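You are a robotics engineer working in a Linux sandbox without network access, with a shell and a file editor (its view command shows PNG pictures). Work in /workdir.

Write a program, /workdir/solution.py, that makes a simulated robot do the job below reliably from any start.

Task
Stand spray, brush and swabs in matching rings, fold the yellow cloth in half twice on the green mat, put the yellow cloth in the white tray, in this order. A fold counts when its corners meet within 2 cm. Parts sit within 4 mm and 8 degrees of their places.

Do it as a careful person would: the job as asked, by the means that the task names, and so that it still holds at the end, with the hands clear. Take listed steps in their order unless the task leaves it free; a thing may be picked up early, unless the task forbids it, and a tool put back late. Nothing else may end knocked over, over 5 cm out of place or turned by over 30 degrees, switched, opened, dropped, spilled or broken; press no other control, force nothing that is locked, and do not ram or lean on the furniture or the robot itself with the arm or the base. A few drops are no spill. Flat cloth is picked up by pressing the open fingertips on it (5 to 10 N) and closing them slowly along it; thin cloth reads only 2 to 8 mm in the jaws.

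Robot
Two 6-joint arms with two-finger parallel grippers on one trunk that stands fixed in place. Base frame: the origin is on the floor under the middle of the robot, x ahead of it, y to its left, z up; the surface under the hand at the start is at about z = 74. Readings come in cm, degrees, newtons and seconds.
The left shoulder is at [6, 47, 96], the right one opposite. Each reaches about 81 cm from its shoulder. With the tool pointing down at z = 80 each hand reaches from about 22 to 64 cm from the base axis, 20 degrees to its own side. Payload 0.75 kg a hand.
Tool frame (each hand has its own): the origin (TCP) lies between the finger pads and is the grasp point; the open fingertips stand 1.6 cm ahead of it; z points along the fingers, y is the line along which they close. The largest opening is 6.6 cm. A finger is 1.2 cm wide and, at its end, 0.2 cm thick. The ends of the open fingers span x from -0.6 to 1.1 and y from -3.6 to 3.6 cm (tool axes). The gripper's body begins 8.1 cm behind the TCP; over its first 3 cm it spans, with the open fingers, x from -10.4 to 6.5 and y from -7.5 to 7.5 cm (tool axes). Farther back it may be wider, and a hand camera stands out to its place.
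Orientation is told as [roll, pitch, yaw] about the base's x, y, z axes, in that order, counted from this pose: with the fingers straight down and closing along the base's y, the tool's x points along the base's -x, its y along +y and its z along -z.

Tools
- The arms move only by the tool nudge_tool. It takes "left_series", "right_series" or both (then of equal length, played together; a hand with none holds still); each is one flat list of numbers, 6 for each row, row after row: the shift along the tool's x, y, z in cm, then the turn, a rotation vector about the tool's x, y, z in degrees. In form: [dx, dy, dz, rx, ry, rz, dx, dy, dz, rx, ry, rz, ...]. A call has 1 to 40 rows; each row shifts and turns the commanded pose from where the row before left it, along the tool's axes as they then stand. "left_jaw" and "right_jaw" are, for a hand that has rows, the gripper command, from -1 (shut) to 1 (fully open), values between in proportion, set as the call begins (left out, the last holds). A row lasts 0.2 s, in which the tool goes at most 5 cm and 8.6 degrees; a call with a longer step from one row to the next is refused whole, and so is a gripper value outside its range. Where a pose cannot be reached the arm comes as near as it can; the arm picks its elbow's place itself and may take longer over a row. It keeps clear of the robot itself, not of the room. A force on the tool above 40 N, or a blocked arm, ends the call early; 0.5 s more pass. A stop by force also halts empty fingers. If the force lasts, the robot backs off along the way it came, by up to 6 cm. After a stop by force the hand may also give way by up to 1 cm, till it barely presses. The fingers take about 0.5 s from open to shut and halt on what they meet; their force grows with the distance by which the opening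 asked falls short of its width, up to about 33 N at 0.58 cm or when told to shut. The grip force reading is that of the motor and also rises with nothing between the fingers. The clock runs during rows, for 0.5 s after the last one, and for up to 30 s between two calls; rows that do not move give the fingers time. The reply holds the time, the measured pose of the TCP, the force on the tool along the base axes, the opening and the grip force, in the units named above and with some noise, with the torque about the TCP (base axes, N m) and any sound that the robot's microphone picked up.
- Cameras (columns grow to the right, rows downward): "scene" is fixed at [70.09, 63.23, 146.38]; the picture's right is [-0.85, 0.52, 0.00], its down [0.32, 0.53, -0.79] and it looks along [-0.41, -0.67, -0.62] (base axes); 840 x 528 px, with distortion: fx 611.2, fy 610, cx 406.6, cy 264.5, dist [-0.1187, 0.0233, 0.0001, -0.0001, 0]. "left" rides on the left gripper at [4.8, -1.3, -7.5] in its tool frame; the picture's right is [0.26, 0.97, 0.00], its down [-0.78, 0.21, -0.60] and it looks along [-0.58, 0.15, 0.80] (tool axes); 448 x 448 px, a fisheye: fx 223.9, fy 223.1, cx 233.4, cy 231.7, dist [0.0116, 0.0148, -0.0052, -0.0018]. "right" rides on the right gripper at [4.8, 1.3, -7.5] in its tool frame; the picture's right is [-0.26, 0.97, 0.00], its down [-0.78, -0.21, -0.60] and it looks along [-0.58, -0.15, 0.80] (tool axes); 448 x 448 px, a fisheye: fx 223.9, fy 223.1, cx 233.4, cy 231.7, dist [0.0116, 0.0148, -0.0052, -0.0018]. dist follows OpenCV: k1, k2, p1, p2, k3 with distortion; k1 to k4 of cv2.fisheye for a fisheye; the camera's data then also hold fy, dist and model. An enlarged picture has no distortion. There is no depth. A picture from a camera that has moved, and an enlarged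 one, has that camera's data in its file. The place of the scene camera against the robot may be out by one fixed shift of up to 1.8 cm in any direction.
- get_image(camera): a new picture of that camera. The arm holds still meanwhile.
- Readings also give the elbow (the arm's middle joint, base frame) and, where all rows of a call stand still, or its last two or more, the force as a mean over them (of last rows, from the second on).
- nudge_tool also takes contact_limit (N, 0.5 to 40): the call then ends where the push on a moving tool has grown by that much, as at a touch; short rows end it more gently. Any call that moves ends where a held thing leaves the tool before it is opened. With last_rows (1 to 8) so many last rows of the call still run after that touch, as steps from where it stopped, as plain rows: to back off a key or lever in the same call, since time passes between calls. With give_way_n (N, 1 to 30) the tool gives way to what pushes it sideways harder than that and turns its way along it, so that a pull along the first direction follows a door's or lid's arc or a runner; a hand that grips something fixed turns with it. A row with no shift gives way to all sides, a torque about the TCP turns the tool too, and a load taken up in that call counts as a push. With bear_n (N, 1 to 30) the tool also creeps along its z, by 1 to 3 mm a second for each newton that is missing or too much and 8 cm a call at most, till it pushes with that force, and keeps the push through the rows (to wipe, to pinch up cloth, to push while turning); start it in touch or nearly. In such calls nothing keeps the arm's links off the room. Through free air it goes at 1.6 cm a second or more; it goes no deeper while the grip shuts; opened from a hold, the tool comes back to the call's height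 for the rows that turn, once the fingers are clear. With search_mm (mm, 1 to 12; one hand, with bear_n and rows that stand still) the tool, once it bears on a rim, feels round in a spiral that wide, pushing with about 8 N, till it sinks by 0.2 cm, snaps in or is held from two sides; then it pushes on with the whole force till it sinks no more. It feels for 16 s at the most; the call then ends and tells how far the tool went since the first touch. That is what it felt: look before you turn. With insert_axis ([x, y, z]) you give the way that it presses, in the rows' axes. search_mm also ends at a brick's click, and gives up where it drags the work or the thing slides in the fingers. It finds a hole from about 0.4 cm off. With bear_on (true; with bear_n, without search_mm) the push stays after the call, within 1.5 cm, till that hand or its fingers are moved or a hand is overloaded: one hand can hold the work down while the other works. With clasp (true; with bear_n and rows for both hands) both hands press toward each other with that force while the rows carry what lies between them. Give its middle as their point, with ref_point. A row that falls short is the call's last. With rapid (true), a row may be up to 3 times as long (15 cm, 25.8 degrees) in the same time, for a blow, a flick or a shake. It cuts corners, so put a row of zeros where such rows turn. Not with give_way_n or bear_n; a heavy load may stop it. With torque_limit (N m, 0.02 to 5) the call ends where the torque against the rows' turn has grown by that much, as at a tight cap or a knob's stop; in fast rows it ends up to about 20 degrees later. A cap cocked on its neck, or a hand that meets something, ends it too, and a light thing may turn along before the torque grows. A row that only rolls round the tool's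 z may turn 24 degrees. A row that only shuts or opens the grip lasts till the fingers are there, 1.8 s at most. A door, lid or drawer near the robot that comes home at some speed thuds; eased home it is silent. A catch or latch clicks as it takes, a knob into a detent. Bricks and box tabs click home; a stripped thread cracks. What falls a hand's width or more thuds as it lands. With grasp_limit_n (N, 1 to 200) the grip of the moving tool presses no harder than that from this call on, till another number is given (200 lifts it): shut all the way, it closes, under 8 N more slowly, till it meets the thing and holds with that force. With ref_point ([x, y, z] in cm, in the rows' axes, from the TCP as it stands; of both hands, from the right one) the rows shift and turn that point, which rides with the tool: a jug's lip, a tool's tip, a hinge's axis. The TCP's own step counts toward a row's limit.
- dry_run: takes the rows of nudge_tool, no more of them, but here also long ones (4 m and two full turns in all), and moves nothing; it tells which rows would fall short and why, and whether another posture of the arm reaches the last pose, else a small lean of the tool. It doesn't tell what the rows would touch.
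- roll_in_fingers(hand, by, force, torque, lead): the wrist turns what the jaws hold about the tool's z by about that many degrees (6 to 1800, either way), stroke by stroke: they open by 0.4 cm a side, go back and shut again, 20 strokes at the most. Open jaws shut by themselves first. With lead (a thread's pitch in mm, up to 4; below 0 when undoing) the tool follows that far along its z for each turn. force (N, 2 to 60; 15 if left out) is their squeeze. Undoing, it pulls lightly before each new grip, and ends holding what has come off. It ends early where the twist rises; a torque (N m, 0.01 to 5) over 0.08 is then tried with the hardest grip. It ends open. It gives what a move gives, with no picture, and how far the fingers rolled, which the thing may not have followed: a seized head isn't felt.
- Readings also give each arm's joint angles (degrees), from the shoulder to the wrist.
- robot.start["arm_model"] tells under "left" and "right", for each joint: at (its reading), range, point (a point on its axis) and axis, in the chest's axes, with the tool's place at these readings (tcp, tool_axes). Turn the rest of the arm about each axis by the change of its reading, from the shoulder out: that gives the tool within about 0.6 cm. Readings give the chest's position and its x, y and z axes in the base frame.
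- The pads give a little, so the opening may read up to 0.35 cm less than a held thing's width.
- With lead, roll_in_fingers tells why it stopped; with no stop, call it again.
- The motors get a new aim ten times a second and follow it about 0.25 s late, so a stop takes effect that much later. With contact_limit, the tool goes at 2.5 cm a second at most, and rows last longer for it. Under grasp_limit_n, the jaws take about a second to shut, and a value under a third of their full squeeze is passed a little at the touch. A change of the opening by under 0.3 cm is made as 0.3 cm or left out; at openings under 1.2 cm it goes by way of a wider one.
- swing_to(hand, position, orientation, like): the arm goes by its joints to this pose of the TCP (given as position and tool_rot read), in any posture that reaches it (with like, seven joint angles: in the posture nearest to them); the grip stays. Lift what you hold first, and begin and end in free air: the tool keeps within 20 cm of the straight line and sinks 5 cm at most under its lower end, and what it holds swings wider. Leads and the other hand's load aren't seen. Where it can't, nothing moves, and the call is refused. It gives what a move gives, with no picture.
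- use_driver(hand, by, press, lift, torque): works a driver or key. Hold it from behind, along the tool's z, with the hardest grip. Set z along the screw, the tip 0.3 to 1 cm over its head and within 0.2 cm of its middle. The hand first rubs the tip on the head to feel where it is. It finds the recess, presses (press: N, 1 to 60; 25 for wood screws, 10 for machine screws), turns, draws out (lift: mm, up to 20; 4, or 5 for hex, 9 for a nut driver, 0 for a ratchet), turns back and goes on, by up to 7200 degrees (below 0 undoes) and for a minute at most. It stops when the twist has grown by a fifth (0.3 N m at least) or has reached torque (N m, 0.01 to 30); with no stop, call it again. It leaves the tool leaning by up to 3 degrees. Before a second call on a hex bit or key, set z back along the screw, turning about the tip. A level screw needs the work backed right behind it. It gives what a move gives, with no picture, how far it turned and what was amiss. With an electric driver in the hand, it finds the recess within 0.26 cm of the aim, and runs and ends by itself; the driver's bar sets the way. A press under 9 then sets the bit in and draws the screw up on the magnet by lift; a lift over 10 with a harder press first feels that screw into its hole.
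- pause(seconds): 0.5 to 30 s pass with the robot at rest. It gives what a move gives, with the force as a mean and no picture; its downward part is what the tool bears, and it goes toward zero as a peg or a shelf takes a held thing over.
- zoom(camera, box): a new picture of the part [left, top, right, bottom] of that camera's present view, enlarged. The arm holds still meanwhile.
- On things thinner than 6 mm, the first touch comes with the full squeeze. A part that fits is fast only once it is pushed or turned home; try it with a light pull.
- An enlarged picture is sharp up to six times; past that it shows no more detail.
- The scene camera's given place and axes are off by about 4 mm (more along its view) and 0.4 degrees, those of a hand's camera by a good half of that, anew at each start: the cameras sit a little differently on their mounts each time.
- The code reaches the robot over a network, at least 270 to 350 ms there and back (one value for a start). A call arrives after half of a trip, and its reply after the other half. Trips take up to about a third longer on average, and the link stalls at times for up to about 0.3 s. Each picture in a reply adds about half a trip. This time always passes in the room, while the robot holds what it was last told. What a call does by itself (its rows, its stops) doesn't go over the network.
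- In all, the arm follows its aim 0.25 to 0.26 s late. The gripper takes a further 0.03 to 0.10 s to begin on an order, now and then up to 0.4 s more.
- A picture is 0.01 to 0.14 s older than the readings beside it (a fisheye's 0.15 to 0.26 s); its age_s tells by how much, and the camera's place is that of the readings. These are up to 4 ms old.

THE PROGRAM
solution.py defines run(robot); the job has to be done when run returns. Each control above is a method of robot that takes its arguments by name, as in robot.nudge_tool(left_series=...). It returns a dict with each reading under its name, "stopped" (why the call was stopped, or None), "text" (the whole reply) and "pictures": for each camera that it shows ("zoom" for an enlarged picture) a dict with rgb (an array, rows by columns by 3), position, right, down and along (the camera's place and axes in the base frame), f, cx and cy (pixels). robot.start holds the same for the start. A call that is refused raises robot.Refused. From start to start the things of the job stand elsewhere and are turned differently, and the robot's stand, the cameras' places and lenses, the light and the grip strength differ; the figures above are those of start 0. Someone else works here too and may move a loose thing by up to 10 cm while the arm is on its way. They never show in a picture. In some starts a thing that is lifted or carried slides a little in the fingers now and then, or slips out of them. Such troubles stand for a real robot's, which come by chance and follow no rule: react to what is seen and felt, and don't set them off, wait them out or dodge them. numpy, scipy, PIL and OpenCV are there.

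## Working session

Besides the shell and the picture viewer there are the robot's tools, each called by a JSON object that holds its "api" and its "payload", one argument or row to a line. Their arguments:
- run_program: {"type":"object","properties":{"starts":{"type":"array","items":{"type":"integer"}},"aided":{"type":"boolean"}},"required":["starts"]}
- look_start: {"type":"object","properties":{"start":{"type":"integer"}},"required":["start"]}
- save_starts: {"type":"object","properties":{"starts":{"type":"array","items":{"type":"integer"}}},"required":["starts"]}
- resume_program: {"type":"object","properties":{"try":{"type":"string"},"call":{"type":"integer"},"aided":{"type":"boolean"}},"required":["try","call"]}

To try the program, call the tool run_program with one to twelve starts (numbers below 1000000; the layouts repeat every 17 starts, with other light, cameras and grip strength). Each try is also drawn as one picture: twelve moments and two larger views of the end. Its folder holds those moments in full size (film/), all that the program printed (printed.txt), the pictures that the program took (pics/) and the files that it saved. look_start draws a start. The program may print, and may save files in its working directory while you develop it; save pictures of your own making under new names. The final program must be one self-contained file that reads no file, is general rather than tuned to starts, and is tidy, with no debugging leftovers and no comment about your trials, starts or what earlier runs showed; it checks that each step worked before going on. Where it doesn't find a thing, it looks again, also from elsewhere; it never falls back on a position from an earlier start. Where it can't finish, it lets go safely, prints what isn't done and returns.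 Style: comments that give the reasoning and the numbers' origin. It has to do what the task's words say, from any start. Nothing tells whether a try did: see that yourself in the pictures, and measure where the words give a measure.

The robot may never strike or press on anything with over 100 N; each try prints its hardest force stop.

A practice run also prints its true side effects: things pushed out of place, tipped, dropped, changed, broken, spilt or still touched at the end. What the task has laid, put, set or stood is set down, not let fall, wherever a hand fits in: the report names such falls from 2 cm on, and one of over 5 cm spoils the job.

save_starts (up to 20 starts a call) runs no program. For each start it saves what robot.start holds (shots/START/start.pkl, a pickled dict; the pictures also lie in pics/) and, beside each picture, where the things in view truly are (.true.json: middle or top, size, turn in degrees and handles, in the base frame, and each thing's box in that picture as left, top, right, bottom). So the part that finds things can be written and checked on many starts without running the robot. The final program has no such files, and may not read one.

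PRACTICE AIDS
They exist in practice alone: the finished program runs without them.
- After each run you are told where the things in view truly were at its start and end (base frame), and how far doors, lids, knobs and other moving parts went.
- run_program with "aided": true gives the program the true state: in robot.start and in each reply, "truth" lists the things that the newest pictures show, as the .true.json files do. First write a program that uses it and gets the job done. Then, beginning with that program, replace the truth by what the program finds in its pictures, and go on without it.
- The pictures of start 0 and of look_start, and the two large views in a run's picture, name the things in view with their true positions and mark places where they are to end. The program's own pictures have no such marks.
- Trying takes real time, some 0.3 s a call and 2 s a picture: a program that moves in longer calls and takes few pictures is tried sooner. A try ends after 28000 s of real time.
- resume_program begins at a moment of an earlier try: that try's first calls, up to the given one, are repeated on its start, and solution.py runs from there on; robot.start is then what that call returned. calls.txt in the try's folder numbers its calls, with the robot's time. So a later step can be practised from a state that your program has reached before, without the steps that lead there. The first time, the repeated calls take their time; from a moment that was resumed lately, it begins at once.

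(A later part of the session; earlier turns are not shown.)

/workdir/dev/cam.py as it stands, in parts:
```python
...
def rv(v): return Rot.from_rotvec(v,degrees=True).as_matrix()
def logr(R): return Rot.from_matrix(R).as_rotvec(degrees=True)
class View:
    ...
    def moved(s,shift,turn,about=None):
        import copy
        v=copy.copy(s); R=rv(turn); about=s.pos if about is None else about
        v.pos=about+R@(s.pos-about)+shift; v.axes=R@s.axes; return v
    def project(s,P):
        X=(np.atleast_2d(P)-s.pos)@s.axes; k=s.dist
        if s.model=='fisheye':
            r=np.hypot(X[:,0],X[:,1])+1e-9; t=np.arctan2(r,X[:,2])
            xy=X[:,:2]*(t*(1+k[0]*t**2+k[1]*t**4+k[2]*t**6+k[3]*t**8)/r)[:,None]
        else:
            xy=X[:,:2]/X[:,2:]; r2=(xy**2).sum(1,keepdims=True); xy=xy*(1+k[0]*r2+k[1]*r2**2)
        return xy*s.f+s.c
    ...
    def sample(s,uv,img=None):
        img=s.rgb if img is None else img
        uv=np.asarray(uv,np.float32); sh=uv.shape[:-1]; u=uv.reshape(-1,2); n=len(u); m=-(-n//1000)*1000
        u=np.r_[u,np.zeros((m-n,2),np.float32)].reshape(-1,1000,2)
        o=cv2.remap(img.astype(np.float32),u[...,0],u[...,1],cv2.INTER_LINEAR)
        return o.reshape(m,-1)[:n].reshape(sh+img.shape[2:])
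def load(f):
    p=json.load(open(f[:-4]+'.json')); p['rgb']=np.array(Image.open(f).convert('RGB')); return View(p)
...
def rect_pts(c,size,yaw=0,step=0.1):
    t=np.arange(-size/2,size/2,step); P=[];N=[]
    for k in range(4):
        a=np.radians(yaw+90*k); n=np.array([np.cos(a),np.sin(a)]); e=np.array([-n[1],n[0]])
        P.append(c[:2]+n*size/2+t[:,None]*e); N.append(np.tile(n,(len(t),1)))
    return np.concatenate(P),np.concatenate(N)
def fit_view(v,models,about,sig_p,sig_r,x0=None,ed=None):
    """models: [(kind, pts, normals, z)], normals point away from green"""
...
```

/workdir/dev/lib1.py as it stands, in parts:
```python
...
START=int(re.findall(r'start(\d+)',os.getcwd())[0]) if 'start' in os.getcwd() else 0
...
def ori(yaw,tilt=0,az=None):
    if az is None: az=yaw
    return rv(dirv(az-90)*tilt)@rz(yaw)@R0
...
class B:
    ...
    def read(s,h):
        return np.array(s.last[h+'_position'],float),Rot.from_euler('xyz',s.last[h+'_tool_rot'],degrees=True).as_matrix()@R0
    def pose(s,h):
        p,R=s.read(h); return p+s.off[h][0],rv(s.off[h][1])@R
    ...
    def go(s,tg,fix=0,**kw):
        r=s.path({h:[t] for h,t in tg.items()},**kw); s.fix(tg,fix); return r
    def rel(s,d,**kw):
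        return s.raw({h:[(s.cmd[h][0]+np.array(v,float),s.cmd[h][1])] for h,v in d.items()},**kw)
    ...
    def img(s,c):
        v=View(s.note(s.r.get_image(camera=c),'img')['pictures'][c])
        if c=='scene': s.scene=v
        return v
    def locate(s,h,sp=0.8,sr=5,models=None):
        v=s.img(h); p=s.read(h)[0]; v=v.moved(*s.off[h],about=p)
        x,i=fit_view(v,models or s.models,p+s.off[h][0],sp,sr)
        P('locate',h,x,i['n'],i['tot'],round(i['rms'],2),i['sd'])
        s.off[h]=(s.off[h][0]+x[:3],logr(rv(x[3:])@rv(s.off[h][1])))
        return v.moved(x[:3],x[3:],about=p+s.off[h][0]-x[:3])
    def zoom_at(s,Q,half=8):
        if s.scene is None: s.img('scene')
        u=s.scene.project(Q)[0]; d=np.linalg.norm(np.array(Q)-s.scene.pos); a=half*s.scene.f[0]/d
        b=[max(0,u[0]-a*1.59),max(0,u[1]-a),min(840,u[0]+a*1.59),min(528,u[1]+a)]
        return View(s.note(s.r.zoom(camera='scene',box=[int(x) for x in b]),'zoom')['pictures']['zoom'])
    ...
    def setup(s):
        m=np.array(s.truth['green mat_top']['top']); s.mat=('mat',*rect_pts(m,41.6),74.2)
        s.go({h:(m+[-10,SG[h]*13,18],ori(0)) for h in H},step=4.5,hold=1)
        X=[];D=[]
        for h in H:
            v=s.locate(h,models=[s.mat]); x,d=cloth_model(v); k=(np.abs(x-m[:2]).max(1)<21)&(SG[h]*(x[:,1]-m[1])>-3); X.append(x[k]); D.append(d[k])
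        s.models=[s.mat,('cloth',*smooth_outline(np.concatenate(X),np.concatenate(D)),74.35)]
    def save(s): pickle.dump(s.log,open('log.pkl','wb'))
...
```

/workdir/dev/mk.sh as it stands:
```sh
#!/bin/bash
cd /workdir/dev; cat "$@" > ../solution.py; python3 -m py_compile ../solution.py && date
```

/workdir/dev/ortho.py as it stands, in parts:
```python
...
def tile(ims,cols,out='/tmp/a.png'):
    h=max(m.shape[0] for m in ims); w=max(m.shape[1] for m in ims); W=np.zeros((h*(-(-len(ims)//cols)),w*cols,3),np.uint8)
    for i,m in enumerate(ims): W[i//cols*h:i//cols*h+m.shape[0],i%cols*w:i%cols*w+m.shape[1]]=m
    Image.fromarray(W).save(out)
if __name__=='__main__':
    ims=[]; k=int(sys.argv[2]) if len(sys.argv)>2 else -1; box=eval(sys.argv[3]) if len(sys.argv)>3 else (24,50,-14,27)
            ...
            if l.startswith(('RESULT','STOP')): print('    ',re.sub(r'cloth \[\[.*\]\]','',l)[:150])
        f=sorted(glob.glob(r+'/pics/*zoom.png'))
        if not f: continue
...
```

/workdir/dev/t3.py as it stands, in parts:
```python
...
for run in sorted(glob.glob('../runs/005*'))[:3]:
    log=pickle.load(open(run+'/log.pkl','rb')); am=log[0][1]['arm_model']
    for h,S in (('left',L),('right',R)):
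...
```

View /tmp/a.png

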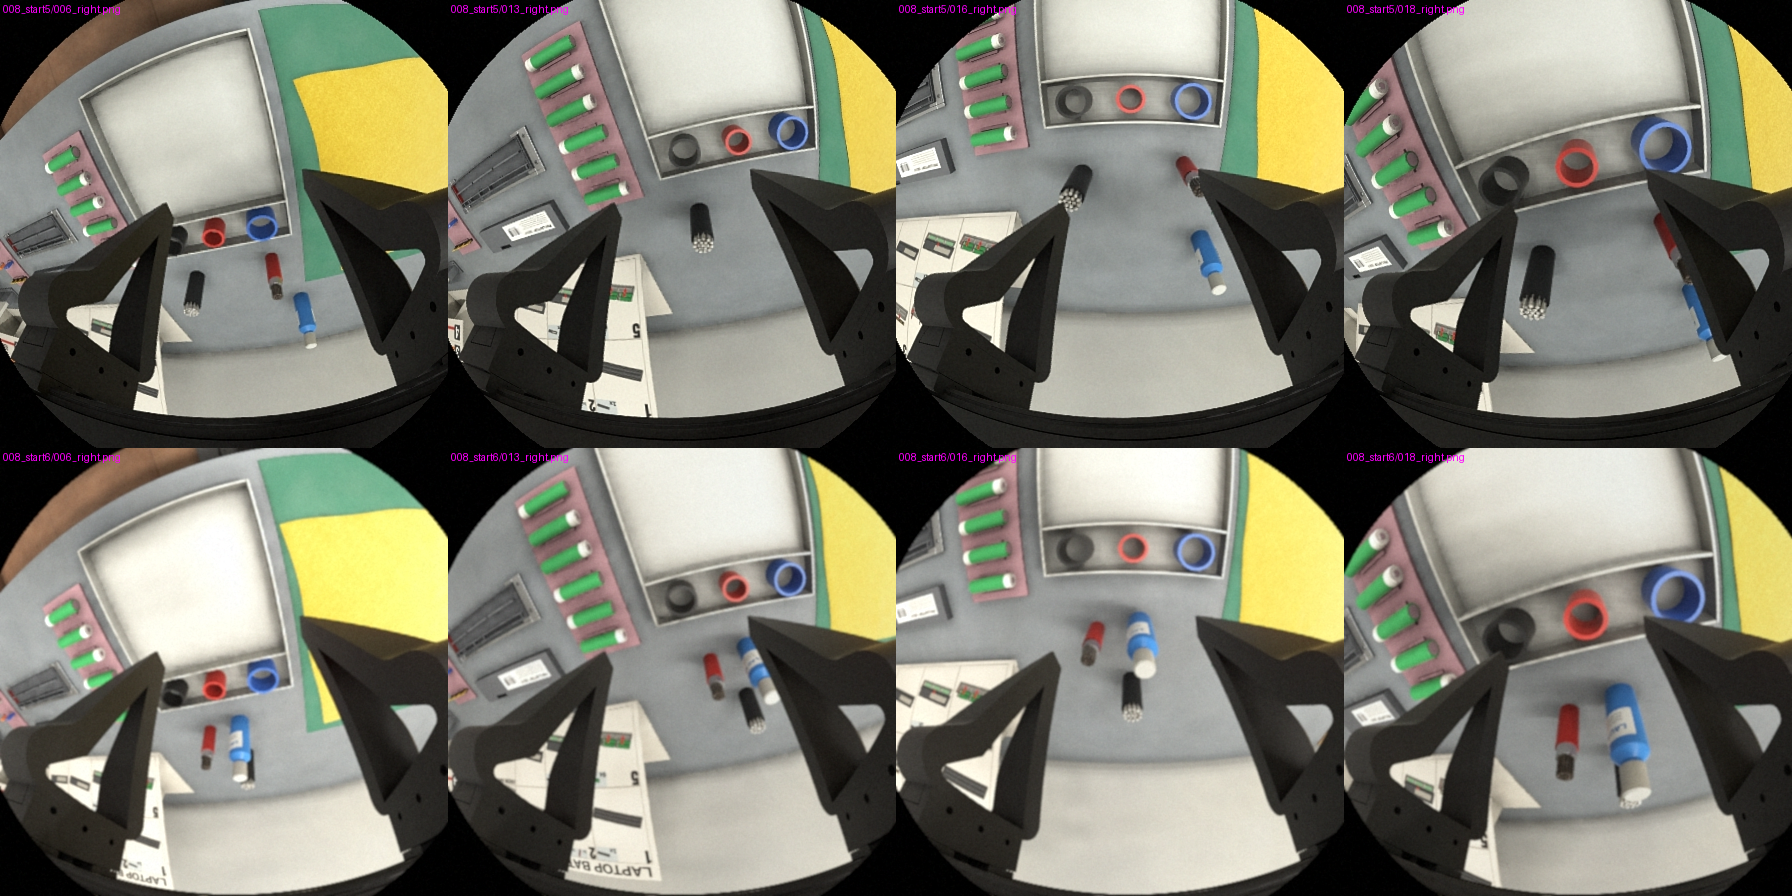

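View /tmp/b.png

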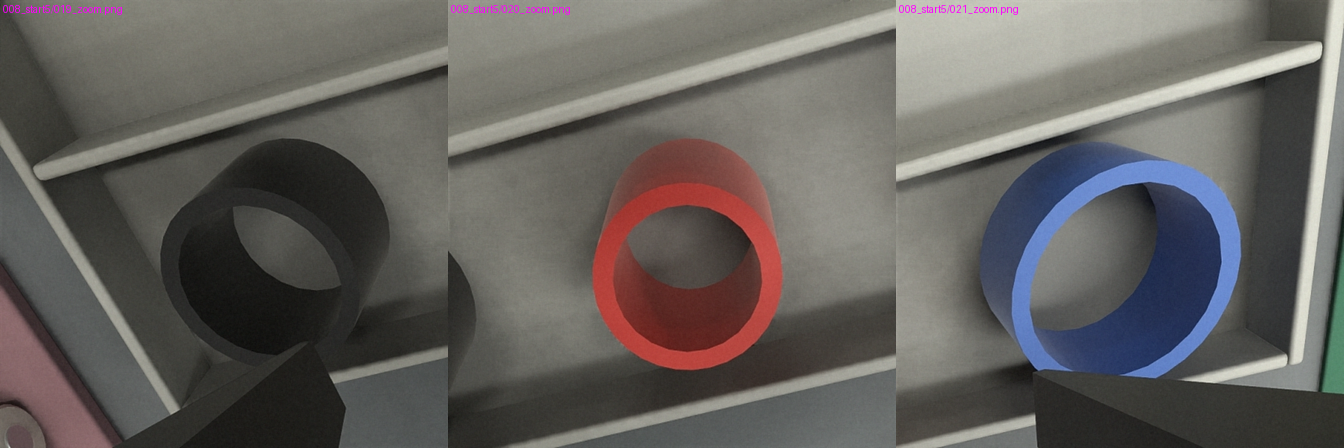

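View /tmp/c.png

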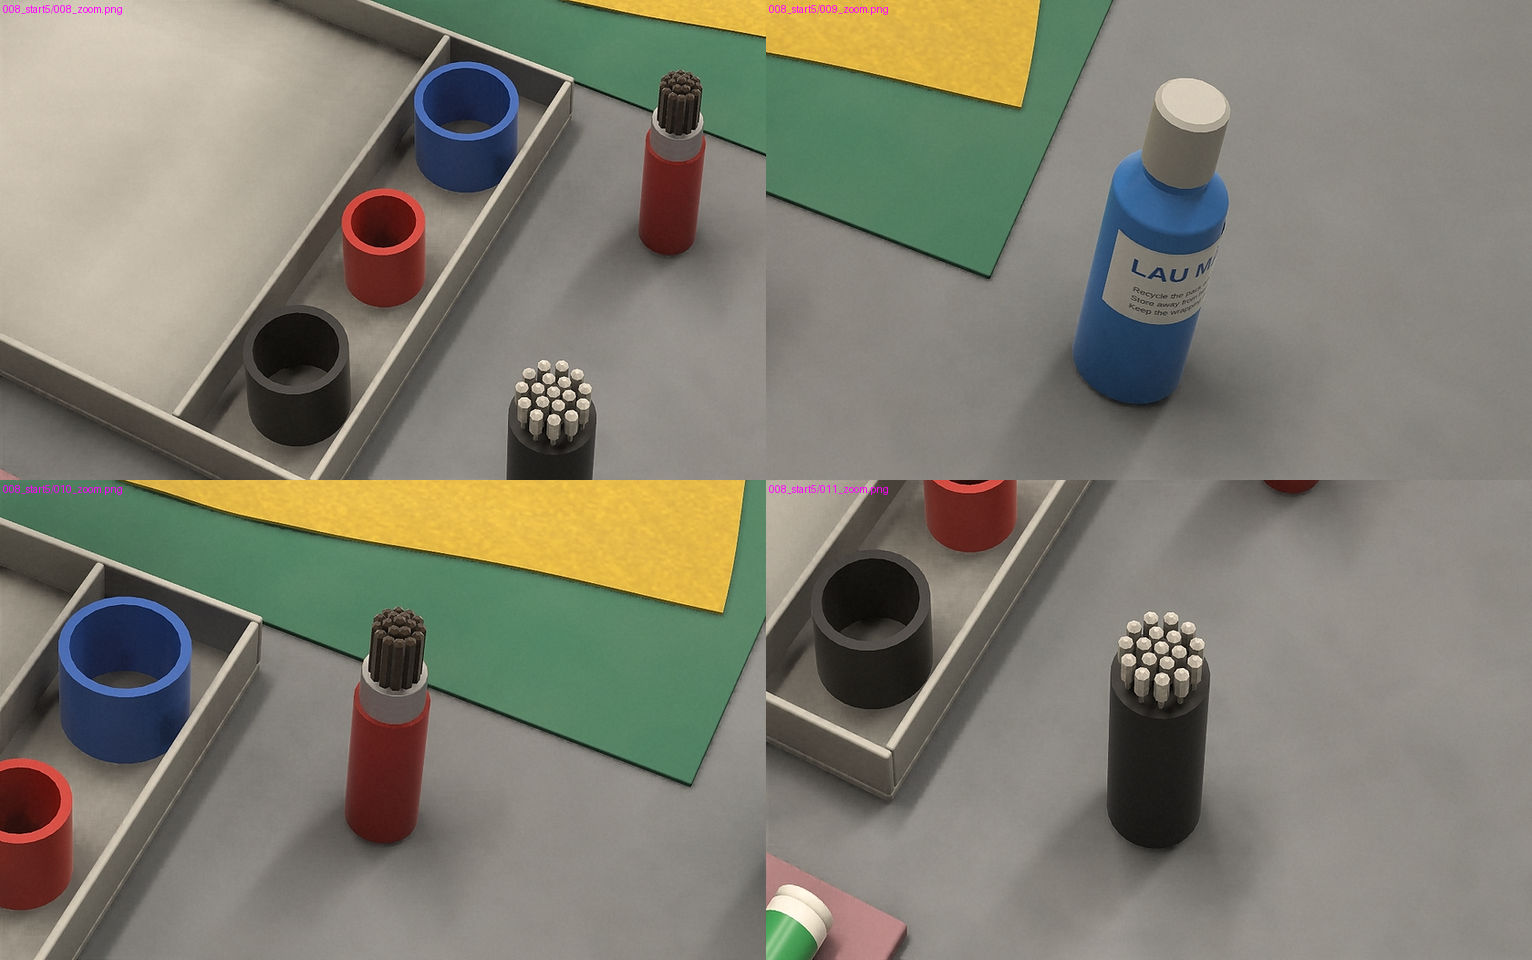

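```bash
cd /workdir/dev; cat > t4.py <<'E'
from cam import *
from ortho import tile
R='/workdir/runs/008_start5/pics/'
# register the scene camera on the mat
sc=load(R+'007_scene.png'); mat=('mat',*rect_pts(np.array([47.3,-2,74.2]),41.6),74.2)
x,i=fit_view(sc,[mat],sc.pos,1.5,0.5); print(x,i['n'],i['rms'],i['sd'])
def circ(c,r,z): a=np.linspace(0,2*np.pi,90); return np.c_[c[0]+r*np.cos(a),c[1]+r*np.sin(a),np.full(90,z)]
ims=[]
for f,c,prof in (('009',(72.9,-24.1),[(1.6,0),(1.6,7.5),(.95,9),(.95,11.2)]),('010',(60.4,-28.3),[(1.1,0),(1.1,5),(.95,5),(.95,6.3),(.8,8.5)]),('011',(61.7,-41.7),[(1.4,0),(1.4,6.5),(1.25,8)])):
    v=load(R+f+'_zoom.png').moved(x[:3],x[3:])
    # elevation on the plane through the axis, facing the camera
    d=np.array(c)-v.pos[:2]; d/=np.linalg.norm(d); e=np.array([d[1],-d[0]])
    S,Z=np.meshgrid(np.arange(-3,3,1/50),np.arange(88,71,-1/50))
    Pn=np.c_[c[0]+S.ravel()*e[0],c[1]+S.ravel()*e[1],Z.ravel()]
    m=np.clip(v.sample(v.project(Pn).reshape(S.shape+(2,)))*1.3,0,255).astype(np.uint8).copy()
    for z in range(-2,14): cv2.line(m,(0,int((14-z)*50)),(40,int((14-z)*50)),(255,255,0),1); cv2.putText(m,str(z),(42,int((14-z)*50)+4),0,.4,(255,255,0),1)
    for s in range(-2,3): cv2.line(m,(150+s*50,0),(150+s*50,30),(255,255,0),1)
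    print(f,'tan elev',(v.pos[2]-78)/np.linalg.norm(np.array(c)-v.pos[:2]))
    ims.append(m)
tile(ims,3)
E
python3 t4.py
```

```text
[-1.05  1.05 -0.9  -0.09 -0.27 -0.16] 209 0.24668410000170615 [0.44 0.47 0.5  0.39 0.26 0.17]
009 tan elev 1.127477701513376
010 tan elev 1.1641020966004287
011 tan elev 1.546905963043473
```

View /tmp/a.png

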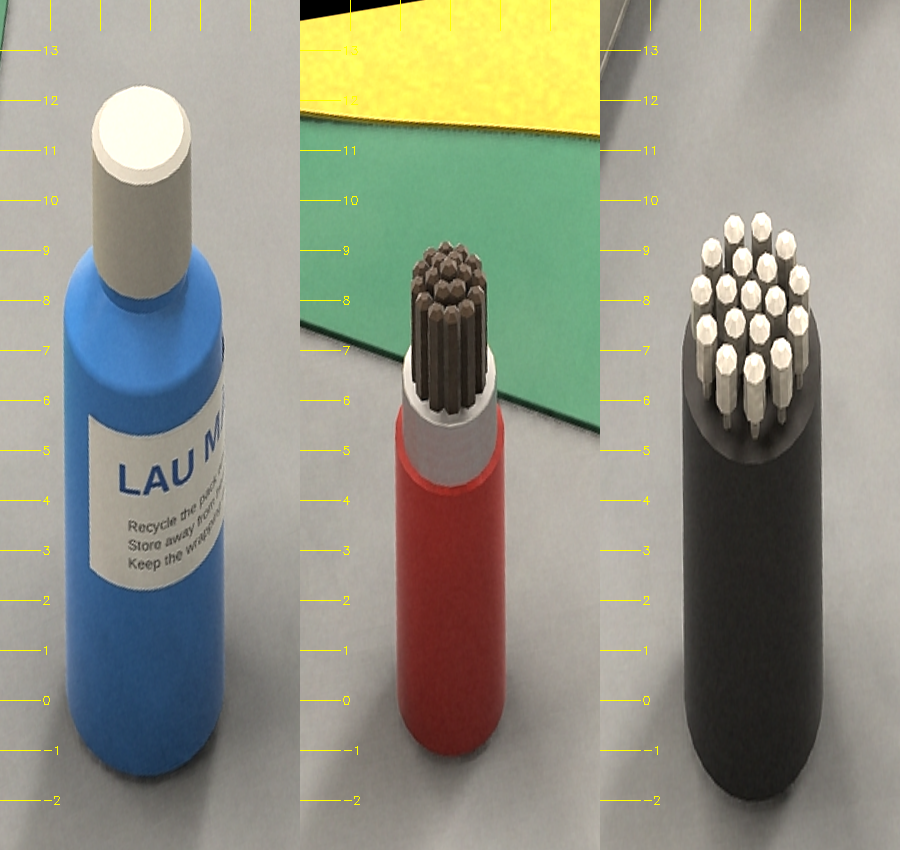

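```bash
cd /workdir/dev; cat > fit.py <<'E'
UP=np.array([0,0,1.])
def unit(v): return v/(np.linalg.norm(v,axis=-1,keepdims=True)+1e-12)
def channel(rgb,colour):
    r,g,b=np.moveaxis(np.asarray(rgb,np.float32),-1,0)
    if colour=='blue': return (b-r)/(r+g+b+30)*3
    if colour=='red': return (r-g)/(r+g+b+30)*2.2
    if colour=='black': return -np.log(r+g+b+40)
    return np.log(r+g+b+40)
def arc(centre,axis,radius,eye,a0,a1,n):
    """points of a circle between two angles counted from the side that faces the eye, and the normals of their sight planes, outward"""
    w=eye-centre; w=unit(w-(w@axis)*axis); e=np.cross(axis,w); a=np.linspace(a0,a1,n)[:,None]
    rad=np.cos(a)*w+np.sin(a)*e; P=centre+radius*rad; M=unit(np.cross(np.cross(axis,rad),P-eye))
    return P,M*np.sign((M*rad).sum(1))[:,None]
def sides(base,axis,radius,h0,h1,eye,n):
    w=eye-base; w=w-(w@axis)*axis; c=min(radius/np.linalg.norm(w),.99); w=unit(w); e=np.cross(axis,w)
    M=np.repeat([c*w+s*np.sqrt(1-c*c)*e for s in (-1,1)],n,0)
    return base+radius*M+np.tile(np.linspace(h0,h1,n),2)[:,None]*axis,M
def limb(base,axis,radius,eye):
    w=eye-base; return np.arccos(min(radius/np.linalg.norm(w-(w@axis)*axis),.99))
def join(parts): return np.concatenate([p[0] for p in parts]),np.concatenate([p[1] for p in parts])
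def fit_edges(views,model,x0,sigma,reach=(.5,.3,.15,.1,.1),hidden=None,dbg=None):
    """model(x,eye)->[(colour,P,M)]"""
    x=np.array(x0,float); prior=np.diag(1/np.array(sigma,float)**2); maps={}
    for rch in reach:
        A=[];b=[];W=[];tot=0; D=[]
        for k,v in enumerate(views):
            parts=model(x,v.pos); moved=[model(x+1e-3*e,v.pos) for e in np.eye(len(x))]
            for j,(colour,P,M) in enumerate(parts):
                if (k,colour) not in maps: maps[k,colour]=channel(cv2.GaussianBlur(v.rgb.astype(np.float32),(0,0),.8),colour)
                px=np.linalg.norm(P-v.pos,axis=1)/v.f[0]; half=max(1.5*px.mean(),.05); span=max(rch,2.5*px.mean())
                t=np.linspace(-span,span,21); S=P[:,None]+t[None,:,None]*M[:,None]
                val=[v.sample(v.project((S+s*half*M[:,None]).reshape(-1,3)).reshape(len(P),-1,2),maps[k,colour]) for s in (-1,1)]
                g=val[0]-val[1]; i=np.argmax(g*(1-.35*(t/span)**2),1); n=np.arange(len(P)); top=g[n,i]
                w=np.clip(g-.6*top[:,None],0,None)*(np.abs(t-t[i][:,None])<1.5*half)+1e-9; off=(w*t).sum(1)/w.sum(1)
                uv=v.project(P); ok=(top>.15)&(i>0)&(i<20)&(uv>4).all(1)&(uv<np.array(v.rgb.shape[1::-1])-5).all(1)
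                if hidden is not None: ok&=~hidden(v,P)
                sd=np.hypot(.4*px,.02); sc=np.maximum(rch/3,2*sd)
                A.append(np.stack([((m[j][1]-P)*M).sum(1)/1e-3 for m in moved],1)); b.append(off); W.append(ok/(1+(off/sc)**2)**2/(2*sd)**2)
                D.append((k,uv,v.project(P+off[:,None]*M),ok&(np.abs(off)<sc)))
        A=np.concatenate(A);b=np.concatenate(b);W=np.concatenate(W); Hh=A.T@(A*W[:,None])+prior
        x=x+np.linalg.solve(Hh,A.T@(W*b)-prior@(x-x0))
    good=np.concatenate([d[3] for d in D])
    if dbg is not None:
        for k,v in enumerate(views):
            z=2; m=cv2.resize(v.rgb,None,fx=z,fy=z,interpolation=cv2.INTER_CUBIC)
            for d in D:
                if d[0]==k:
                    for u,q,o in zip(*d[1:]):
                        cv2.circle(m,tuple(((u+.5)*z).astype(int)),1,(0,255,0) if o else (255,0,255),-1)
            U=np.concatenate([d[1] for d in D if d[0]==k])*z; a=np.maximum(U.min(0)-30,0).astype(int); c=(U.max(0)+30).astype(int)
            dbg.append(m[a[1]:c[1],a[0]:c[0]])
    return x,good.mean(),np.sqrt(np.diag(np.linalg.inv(Hh)))
E
cat > t5.py <<'E'
from cam import *
from ortho import tile
exec(open('fit.py').read())
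dbg=[]
for s,my in ((5,-2),(15,-2),(1,8)):
  R=f'/workdir/runs/008_start{s}/pics/'
  sc=load(R+'007_scene.png'); mat=('mat',*rect_pts(np.array([47.3,my,74.2]),41.6),74.2)
  x,i=fit_view(sc,[mat],sc.pos,1.5,0.5)
  v=load(R+'008_zoom.png').moved(x[:3],x[3:])
  for col,dy,ri in (('blue',6.6,1.9),('red',0,1.4),('black',-6.6,1.7)):
    def model(x,eye):
        c=np.array([x[0],x[1],74.4]); ro,ri,hh=x[2:5]; L=limb(c,UP,ro,eye); top=c+UP*hh
        P,M=arc(top,UP,ri,eye,0,2*np.pi,40)
        return [(col,*join([sides(c,UP,ro,.2,hh-.2,eye,10),arc(top,UP,ro,eye,L,2*np.pi-L,20),arc(c,UP,ro,eye,-L,L,20)])),('white',P,-M),('white',*arc(top,UP,ro,eye,-L,L,20))]
    x,g,sd=fit_edges([v],model,[52,my-33+dy,ri+.35,ri,3],[1,1,.3,.3,.5],reach=(.6,.5,.3,.3,.15,.1,.1),dbg=dbg); print(s,col,x,g,sd)
tile(dbg,3)
E
python3 t5.py
```

```text
5 blue [ 51.91 -28.5    2.02   1.67   2.98] 0.9583333333333334 [0.01 0.02 0.01 0.01 0.03]
5 red [ 51.93 -35.1    1.51   1.17   3.  ] 0.9833333333333333 [0.01 0.02 0.01 0.01 0.03]
5 black [ 51.95 -41.29   1.8    1.47   3.02] 0.8416666666666667 [0.01 0.02 0.01 0.01 0.03]
15 blue [ 51.91 -28.38   2.01   1.67   2.97] 0.9833333333333333 [0.01 0.02 0.01 0.01 0.03]
15 red [ 51.92 -34.96   1.5    1.17   2.99] 0.9833333333333333 [0.01 0.02 0.01 0.01 0.03]
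15 black [ 52.42 -42.14   1.64   1.57   4.48] 0.30833333333333335 [0.02 0.03 0.01 0.02 0.07]
1 blue [ 51.83 -18.35   2.     1.66   2.94] 0.8916666666666667 [0.01 0.05 0.01 0.01 0.04]
1 red [ 51.82 -24.84   1.49   1.17   2.96] 0.7916666666666666 [0.01 0.04 0.01 0.01 0.03]
1 black [ 52.21 -31.79   2.1    1.78   2.62] 0.3 [0.02 0.08 0.01 0.02 0.06]
```

View /tmp/a.png

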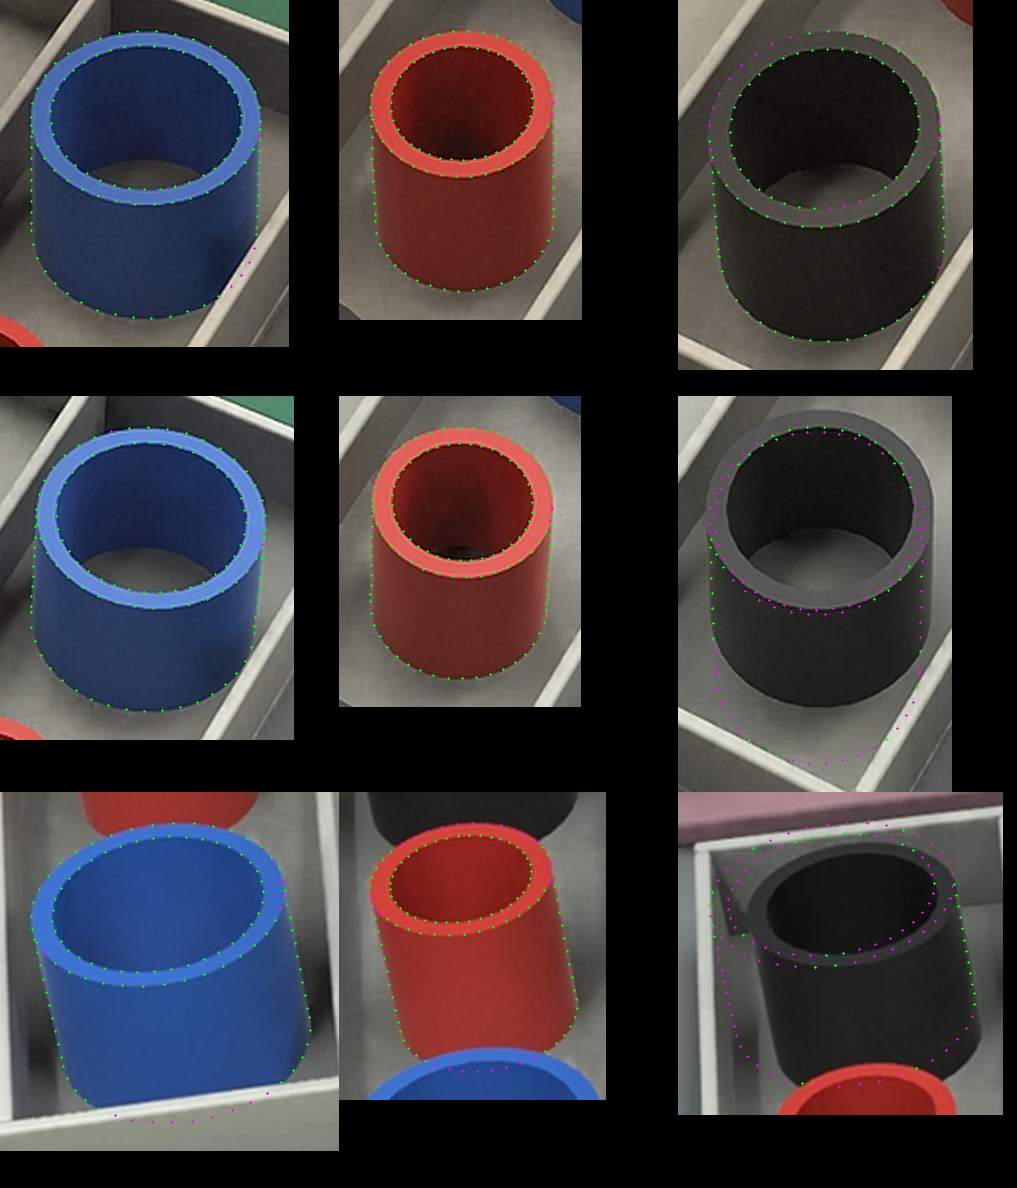

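```bash
cd /workdir/dev; cat > e7.py <<'E'
def exp(b):
    b.setup(); h='right'
    m=np.array(b.truth['green mat_top']['top'])
    t=np.array([41.8,m[1]-33,74.]); b.img('scene')
    b.go({'left':(m+[-15,28,22],ori(0))},step=4.5)
    if START==5:
        q=m+[-5,-15,12]; d=q-b.scene.pos; az=np.degrees(np.arctan2(d[1],d[0])); el=np.degrees(np.arctan2(-d[2],np.hypot(d[0],d[1])))
        for yaw in (az-180,az-90):
            b.go({h:(q,ori(yaw))},step=4.5,hold=1); b.locate(h,0.5,1.5); P('POSE',b.pose(h)[0].tolist(),b.pose(h)[1].tolist()); b.zoom_at(q+up*6,13)
    tilt=0 if START!=15 else 35
    b.go({h:(t+[10.1,0,16],ori(10,tilt))},step=4.5,hold=1)
    b.go({h:(t+[10.1,0,10],ori(10,tilt))},step=2,hold=1,fix=1); b.img(h)
    for ax in (2,1,0):
        for sg,n in ((-1,5),(1,10),(-1,10),(1,5)):
            for k in range(n):
                d=np.zeros(3); d[ax]=sg*.2; b.rel({h:d})
                p,R=b.read(h); P('STEP',ax,sg,*(b.cmd[h][0]).round(3),*p,*logr(R@b.cmd[h][1].T).round(2),*b.last['right_joint angles'],*b.last['right_wrist_force'])
            b.img(h)
E
./mk.sh cam.py lib1.py e7.py
```

```text
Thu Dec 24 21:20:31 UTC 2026
```

{"api": "run_program", "payload": {
  "starts": [5,15],
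  "aided": true
}}

```text
start 5: the program ran to its end; ended at 123 s after 117 calls; force stops 0; side effects: none; picture: runs/009_start5/film.png
truly, at the start (base frame, cm): screen spray middle [72.9, -24.1, 79.6], turned 88.0 degrees; dust brush middle [60.4, -28.3, 78.2], turned -36.0 degrees; swab tube middle [61.7, -41.7, 78.0], turned 133.0 degrees; yellow cloth middle [48.7, -3.0, 74.3], its own corners [[29.2, 10.5, 74.3], [35.2, -21.3, 74.3], [67.0, -16.0, 74.3], [61.1, 15.8, 74.3]], 100% lying open; green mat top [47.3, -2.0, 74.2], turned 90.0 degrees; white tray top [39.1, -35.0, 74.4], turned 90.0 degrees; white tray middle [41.8, -35.0, 75.7], turned -90.0 degrees; battery cell middle [34.8, -53.0, 75.5], turned -90.0 degrees; battery cell middle [38.8, -53.0, 75.5], turned 90.0 degrees; battery cell middle [42.8, -53.0, 75.5], turned 90.0 degrees; battery cell middle [46.8, -53.0, 75.5], turned -90.0 degrees; cell rest middle [44.8, -53.0, 74.5], turned -90.0 degrees; battery cell middle [50.8, -53.0, 75.5], turned -90.0 degrees; battery cell middle [54.8, -53.0, 75.5], turned 90.0 degrees
truly, at the end (base frame, cm): screen spray middle [72.9, -24.1, 79.6], turned 88.0 degrees; dust brush middle [60.4, -28.3, 78.2], turned -36.0 degrees; swab tube middle [61.7, -41.7, 78.0], turned 133.0 degrees; yellow cloth middle [48.7, -3.0, 74.3], its own corners [[29.2, 10.5, 74.3], [35.2, -21.3, 74.3], [67.0, -16.0, 74.3], [61.1, 15.8, 74.3]], 100% lying open; green mat top [47.3, -2.0, 74.2], turned 90.0 degrees; white tray top [39.1, -35.0, 74.4], turned 90.0 degrees; white tray middle [41.8, -35.0, 75.7], turned -90.0 degrees; battery cell middle [50.8, -53.0, 75.5], turned -90.0 degrees; battery cell middle [54.8, -53.0, 75.5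], turned 90.0 degrees; battery cell middle [46.8, -53.0, 75.5], turned -90.0 degrees; cell rest middle [44.8, -53.0, 74.5], turned -90.0 degrees; battery cell middle [42.8, -53.0, 75.5], turned 90.0 degrees; battery cell middle [38.8, -53.0, 75.5], turned 90.0 degrees; battery cell middle [34.8, -53.0, 75.5], turned -90.0 degrees; port board middle [48.8, 48.8, 75.6], turned -90.0 degrees; loudspeaker middle [54.7, 48.8, 75.7], turned -90.0 degrees

start 15: the program ran to its end; ended at 107 s after 111 calls; force stops 0; side effects: none; picture: runs/009_start15/film.png
truly, at the start (base frame, cm): screen spray middle [65.6, -42.1, 79.6], turned 99.0 degrees; dust brush middle [62.4, -29.7, 78.2], turned -149.0 degrees; swab tube middle [59.4, -42.3, 78.0], turned 51.0 degrees; yellow cloth middle [46.4, 0.3, 74.3], its own corners [[29.2, 16.6, 74.3], [30.3, -15.7, 74.3], [62.6, -15.3, 74.3], [61.5, 17.0, 74.3]], 100% lying open; green mat top [47.3, -2.0, 74.2], turned 90.0 degrees; white tray top [39.1, -35.0, 74.4], turned 90.0 degrees; white tray middle [41.8, -35.0, 75.7], turned -90.0 degrees; battery cell middle [34.8, -53.0, 75.5], turned -90.0 degrees; battery cell middle [38.8, -53.0, 75.5], turned 90.0 degrees; battery cell middle [42.8, -53.0, 75.5], turned 90.0 degrees; battery cell middle [46.8, -53.0, 75.5], turned -90.0 degrees; cell rest middle [44.8, -53.0, 74.5], turned -90.0 degrees; battery cell middle [50.8, -53.0, 75.5], turned -90.0 degrees; battery cell middle [54.8, -53.0, 75.5], turned 90.0 degrees
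truly, at the end (base frame, cm): screen spray middle [65.6, -42.1, 79.6], turned 99.0 degrees; dust brush middle [62.4, -29.7, 78.2], turned -149.0 degrees; swab tube middle [59.4, -42.3, 78.0], turned 51.0 degrees; yellow cloth middle [46.4, 0.3, 74.3], its own corners [[29.2, 16.6, 74.3], [30.3, -15.7, 74.3], [62.6, -15.3, 74.3], [61.5, 17.0, 74.3]], 100% lying open; green mat top [47.3, -2.0, 74.2], turned 90.0 degrees; white tray top [39.1, -35.0, 74.4], turned 90.0 degrees; white tray middle [41.8, -35.0, 75.7], turned -90.0 degrees; battery cell middle [50.8, -53.0, 75.5], turned -90.0 degrees; battery cell middle [54.8, -53.0, 75.5], turned 90.0 degrees; battery cell middle [46.8, -53.0, 75.5], turned -90.0 degrees; cell rest middle [44.8, -53.0, 74.5], turned -90.0 degrees; battery cell middle [42.8, -53.0, 75.5], turned 90.0 degrees; battery cell middle [38.8, -53.0, 75.5], turned 90.0 degrees; battery cell middle [34.8, -53.0, 75.5], turned -90.0 degrees; port board middle [48.8, 48.8, 75.6], turned -90.0 degrees; loudspeaker middle [54.7, 48.8, 75.7], turned -90.0 degrees
```

```bash
cd /workdir/dev; cat > t6.py <<'E'
from cam import *
from ortho import tile
import glob
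try:
    import matplotlib; matplotlib.use('Agg'); import matplotlib.pyplot as plt
except Exception as e: print(e); plt=None
A={}
for s in (5,15):
    A[s]=np.array([[float(x) for x in l.split()[1:]] for l in open(f'/workdir/runs/009_start{s}/out.txt') if l.startswith('STEP')])
if plt:
    f,ax=plt.subplots(3,2,figsize=(14,8))
    for j,s in enumerate(A):
        a=A[s]
        for k in range(3):
            ax[0,j].plot(a[:,2+k]-a[0,2+k],'--',color='rgb'[k]); ax[0,j].plot(a[:,5+k]-a[0,5+k],'.-',color='rgb'[k]); ax[1,j].plot(a[:,8+k],'.-',color='rgb'[k]); ax[2,j].plot(a[:,18+k],'.-',color='rgb'[k])
        for k in range(3): ax[k,j].grid()
    f.tight_layout(); f.savefig('/tmp/b.png',dpi=90)
else:
    W=np.full((700,1400,3),255,np.uint8)
    for j,s in enumerate(A):
        a=A[s]; X=(np.arange(len(a))*7.5+10+700*j)
        for y in (-1,-.5,0,.5,1): cv2.line(W,(700*j,int(200-y*120)),(700*j+690,int(200-y*120)),(220,220,220)); cv2.line(W,(700*j,int(550-y*100)),(700*j+690,int(550-y*100)),(220,220,220))
        for k,c in enumerate([(255,0,0),(0,160,0),(0,0,255)]):
            for Y,th in ((200-120*(a[:,2+k]-a[0,2+k]),1),(200-120*(a[:,5+k]-a[0,5+k]),2),(550-50*a[:,8+k],2)): cv2.polylines(W,[np.c_[X,Y].astype(np.int32)],False,c,th)
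    Image.fromarray(W).save('/tmp/b.png')
R='/workdir/runs/009_start5/pics/'
sc=load(sorted(glob.glob(R+'*scene.png'))[1]); mat=('mat',*rect_pts(np.array([47.3,-2,74.2]),41.6),74.2)
x,i=fit_view(sc,[mat],sc.pos,1.5,0.5); print(x)
poses=[eval('('+l[5:].replace('] [[','],[[')+')') for l in open(R+'../out.txt') if l.startswith('POSE')]
ims=[]
for f,(p,Rm),k in zip(sorted(glob.glob(R+'*zoom.png')),poses,(1,0)):
    v=load(f).moved(x[:3],x[3:]); p=np.array(p); Rm=np.array(Rm)
    S,Z=np.meshgrid(np.arange(-12,12,1/28),np.arange(-20,4,1/28))
    Pn=p+S.ravel()[:,None]*Rm[:,k]+Z.ravel()[:,None]*Rm[:,2]
    m=np.clip(v.sample(v.project(Pn).reshape(S.shape+(2,)))*1.6,0,255).astype(np.uint8).copy()
    for z in range(-20,4,2): cv2.line(m,(0,(z+20)*28),(672,(z+20)*28),(255,255,0),1); cv2.putText(m,str(z),(2,(z+20)*28),0,.4,(255,0,0),1)
    for s in range(-12,12,2): cv2.line(m,((s+12)*28,0),((s+12)*28,672),(255,255,0),1); cv2.putText(m,str(s),((s+12)*28,660),0,.4,(255,0,0),1)
    ims.append(m); print((v.pos-p)@Rm)
tile(ims,2)
E
python3 t6.py
```

```text
No module named 'matplotlib'
[-1.07  1.09 -0.87 -0.13 -0.27 -0.17]
[-70.18  -1.26 -53.24]
[ -0.13 -70.57 -52.47]
```

View /tmp/b.png

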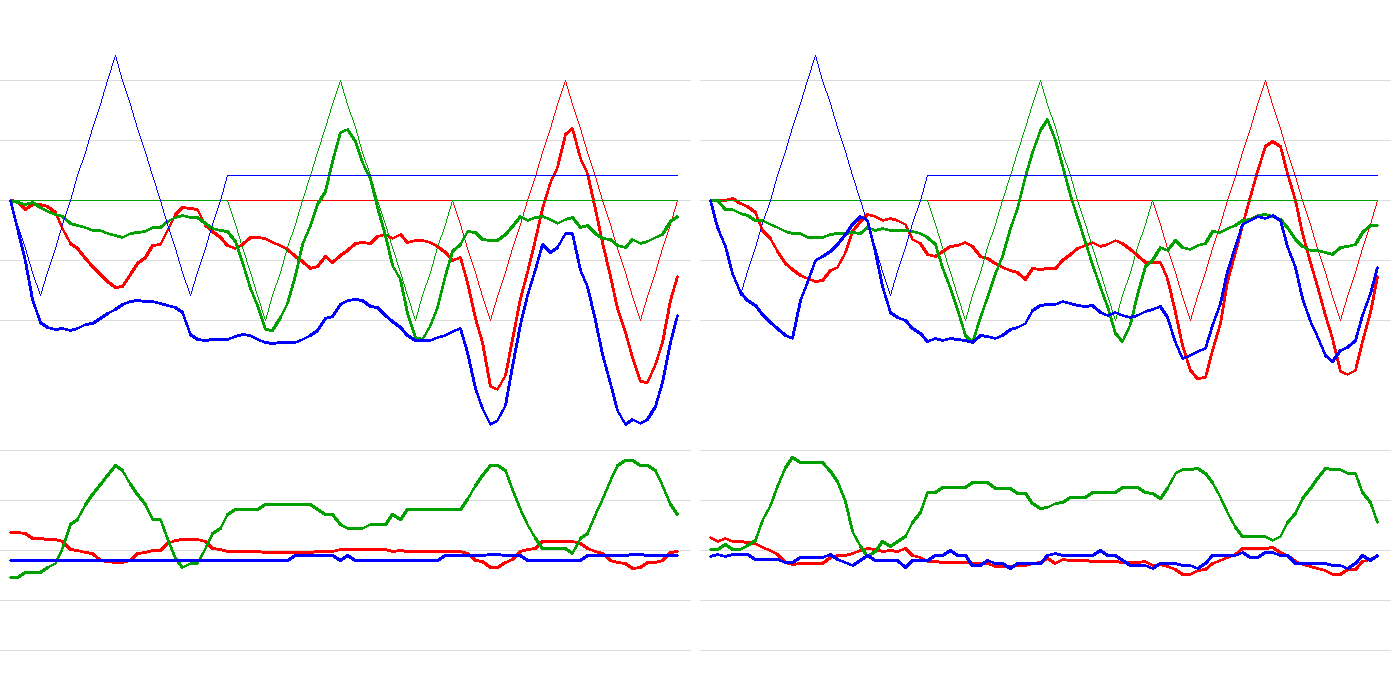

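View /tmp/a.png

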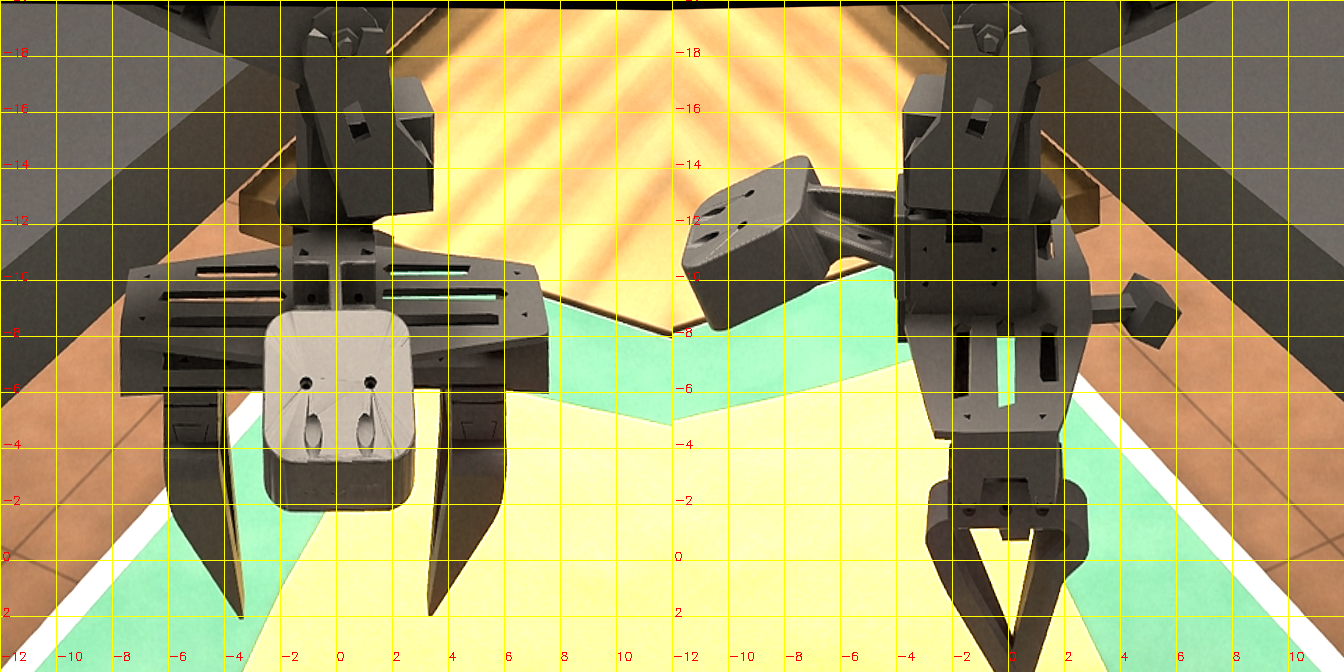

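```bash
cd /workdir/dev; cat > t7.py <<'E'
from cam import *
import pickle
def plot(curves,out='/tmp/b.png',w=700,h=150):
    rows=len(curves); cols=len(curves[0]); W=np.full((h*rows,w*cols,3),255,np.uint8)
    for i,r in enumerate(curves):
        for j,cs in enumerate(r):
            lo=min(c.min() for c in cs); hi=max(c.max() for c in cs)
            cv2.putText(W,'%.2f'%hi,(j*w,i*h+12),0,.4,(0,0,0)); cv2.putText(W,'%.2f'%lo,(j*w,i*h+h-3),0,.4,(0,0,0)); cv2.line(W,(0,i*h),(w*cols,i*h),(0,0,0))
            for c,col in zip(cs,[(255,0,0),(0,160,0),(0,0,255),(0,0,0)]):
                cv2.polylines(W,[np.c_[j*w+40+np.arange(len(c))*(w-50)/len(c),i*h+h-4-(c-lo)/(hi-lo+1e-9)*(h-8)].astype(np.int32)],False,col,1,cv2.LINE_AA)
    Image.fromarray(W).save(out)
def jac(am,q):
    R=np.eye(3); t=np.zeros(3); ax=[];pt=[]
    for k in range(7):
        a=np.array(am['axis'][k]); p=np.array(am['point'][k])
        if np.linalg.norm(a)<.5: continue
        a=R@a; p=R@p+t; ax.append(a); pt.append(p); Q=rv(a*(q[k]-am['at'][k])); R=Q@R; t=Q@(t-p)+p
    tcp=R@am['tcp']+t
    return np.array([np.r_[np.radians(1)*np.cross(a,tcp-p),a] for a,p in zip(ax,pt)]).T,tcp
if __name__=='__main__':
  cur=[[] for _ in range(6)]
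  for s in (5,15):
    a=np.array([[float(x) for x in l.split()[1:]] for l in open(f'/workdir/runs/009_start{s}/out.txt') if l.startswith('STEP')])
    am=pickle.load(open(f'/workdir/runs/009_start{s}/log.pkl','rb'))[0][1]['arm_model']['right']
    J,tcp=jac(am,a[0,11:18]); print(tcp+[0,0,96],a[0,5:8]); print(J)
    qc=np.linalg.solve(J,np.c_[a[:,2:5]-a[0,5:8],np.zeros((len(a),3))].T).T; qm=np.linalg.solve(J,np.c_[a[:,5:8]-a[0,5:8],a[:,8:11]].T).T
    qj=a[:,[11,12,14,15,16,17]]; qj=qj-qj[0]+qm[0]
    for k in range(6): cur[k].append([qc[:,k],qm[:,k],qc[:,k]-qm[:,k],qj[:,k]])
  plot(cur)
E
python3 t7.py
```

```text
[ 52.15 -34.99  83.75] [ 52.09 -34.95  83.71]
[[-0.21 -0.21 -0.58 -0.08 -0.34  0.  ]
 [ 0.81 -0.05 -0.15  0.3  -0.09 -0.  ]
 [ 0.   -0.83 -0.46  0.    0.01 -0.  ]
 [ 0.   -0.25 -0.25  0.86 -0.24 -0.02]
 [ 0.    0.97  0.97  0.22  0.97  0.  ]
 [ 1.    0.    0.   -0.47  0.01 -1.  ]]
[ 51.47 -34.76  84.17] [ 51.45 -34.79  84.14]
[[-0.21 -0.2  -0.65 -0.02 -0.27  0.  ]
 [ 0.79 -0.05 -0.18  0.05 -0.09 -0.  ]
 [ 0.   -0.82 -0.56 -0.   -0.2   0.  ]
 [ 0.   -0.26 -0.26  0.66 -0.29  0.55]
 [ 0.    0.97  0.97  0.18  0.96  0.14]
 [ 1.    0.   -0.   -0.73 -0.03 -0.83]]
```

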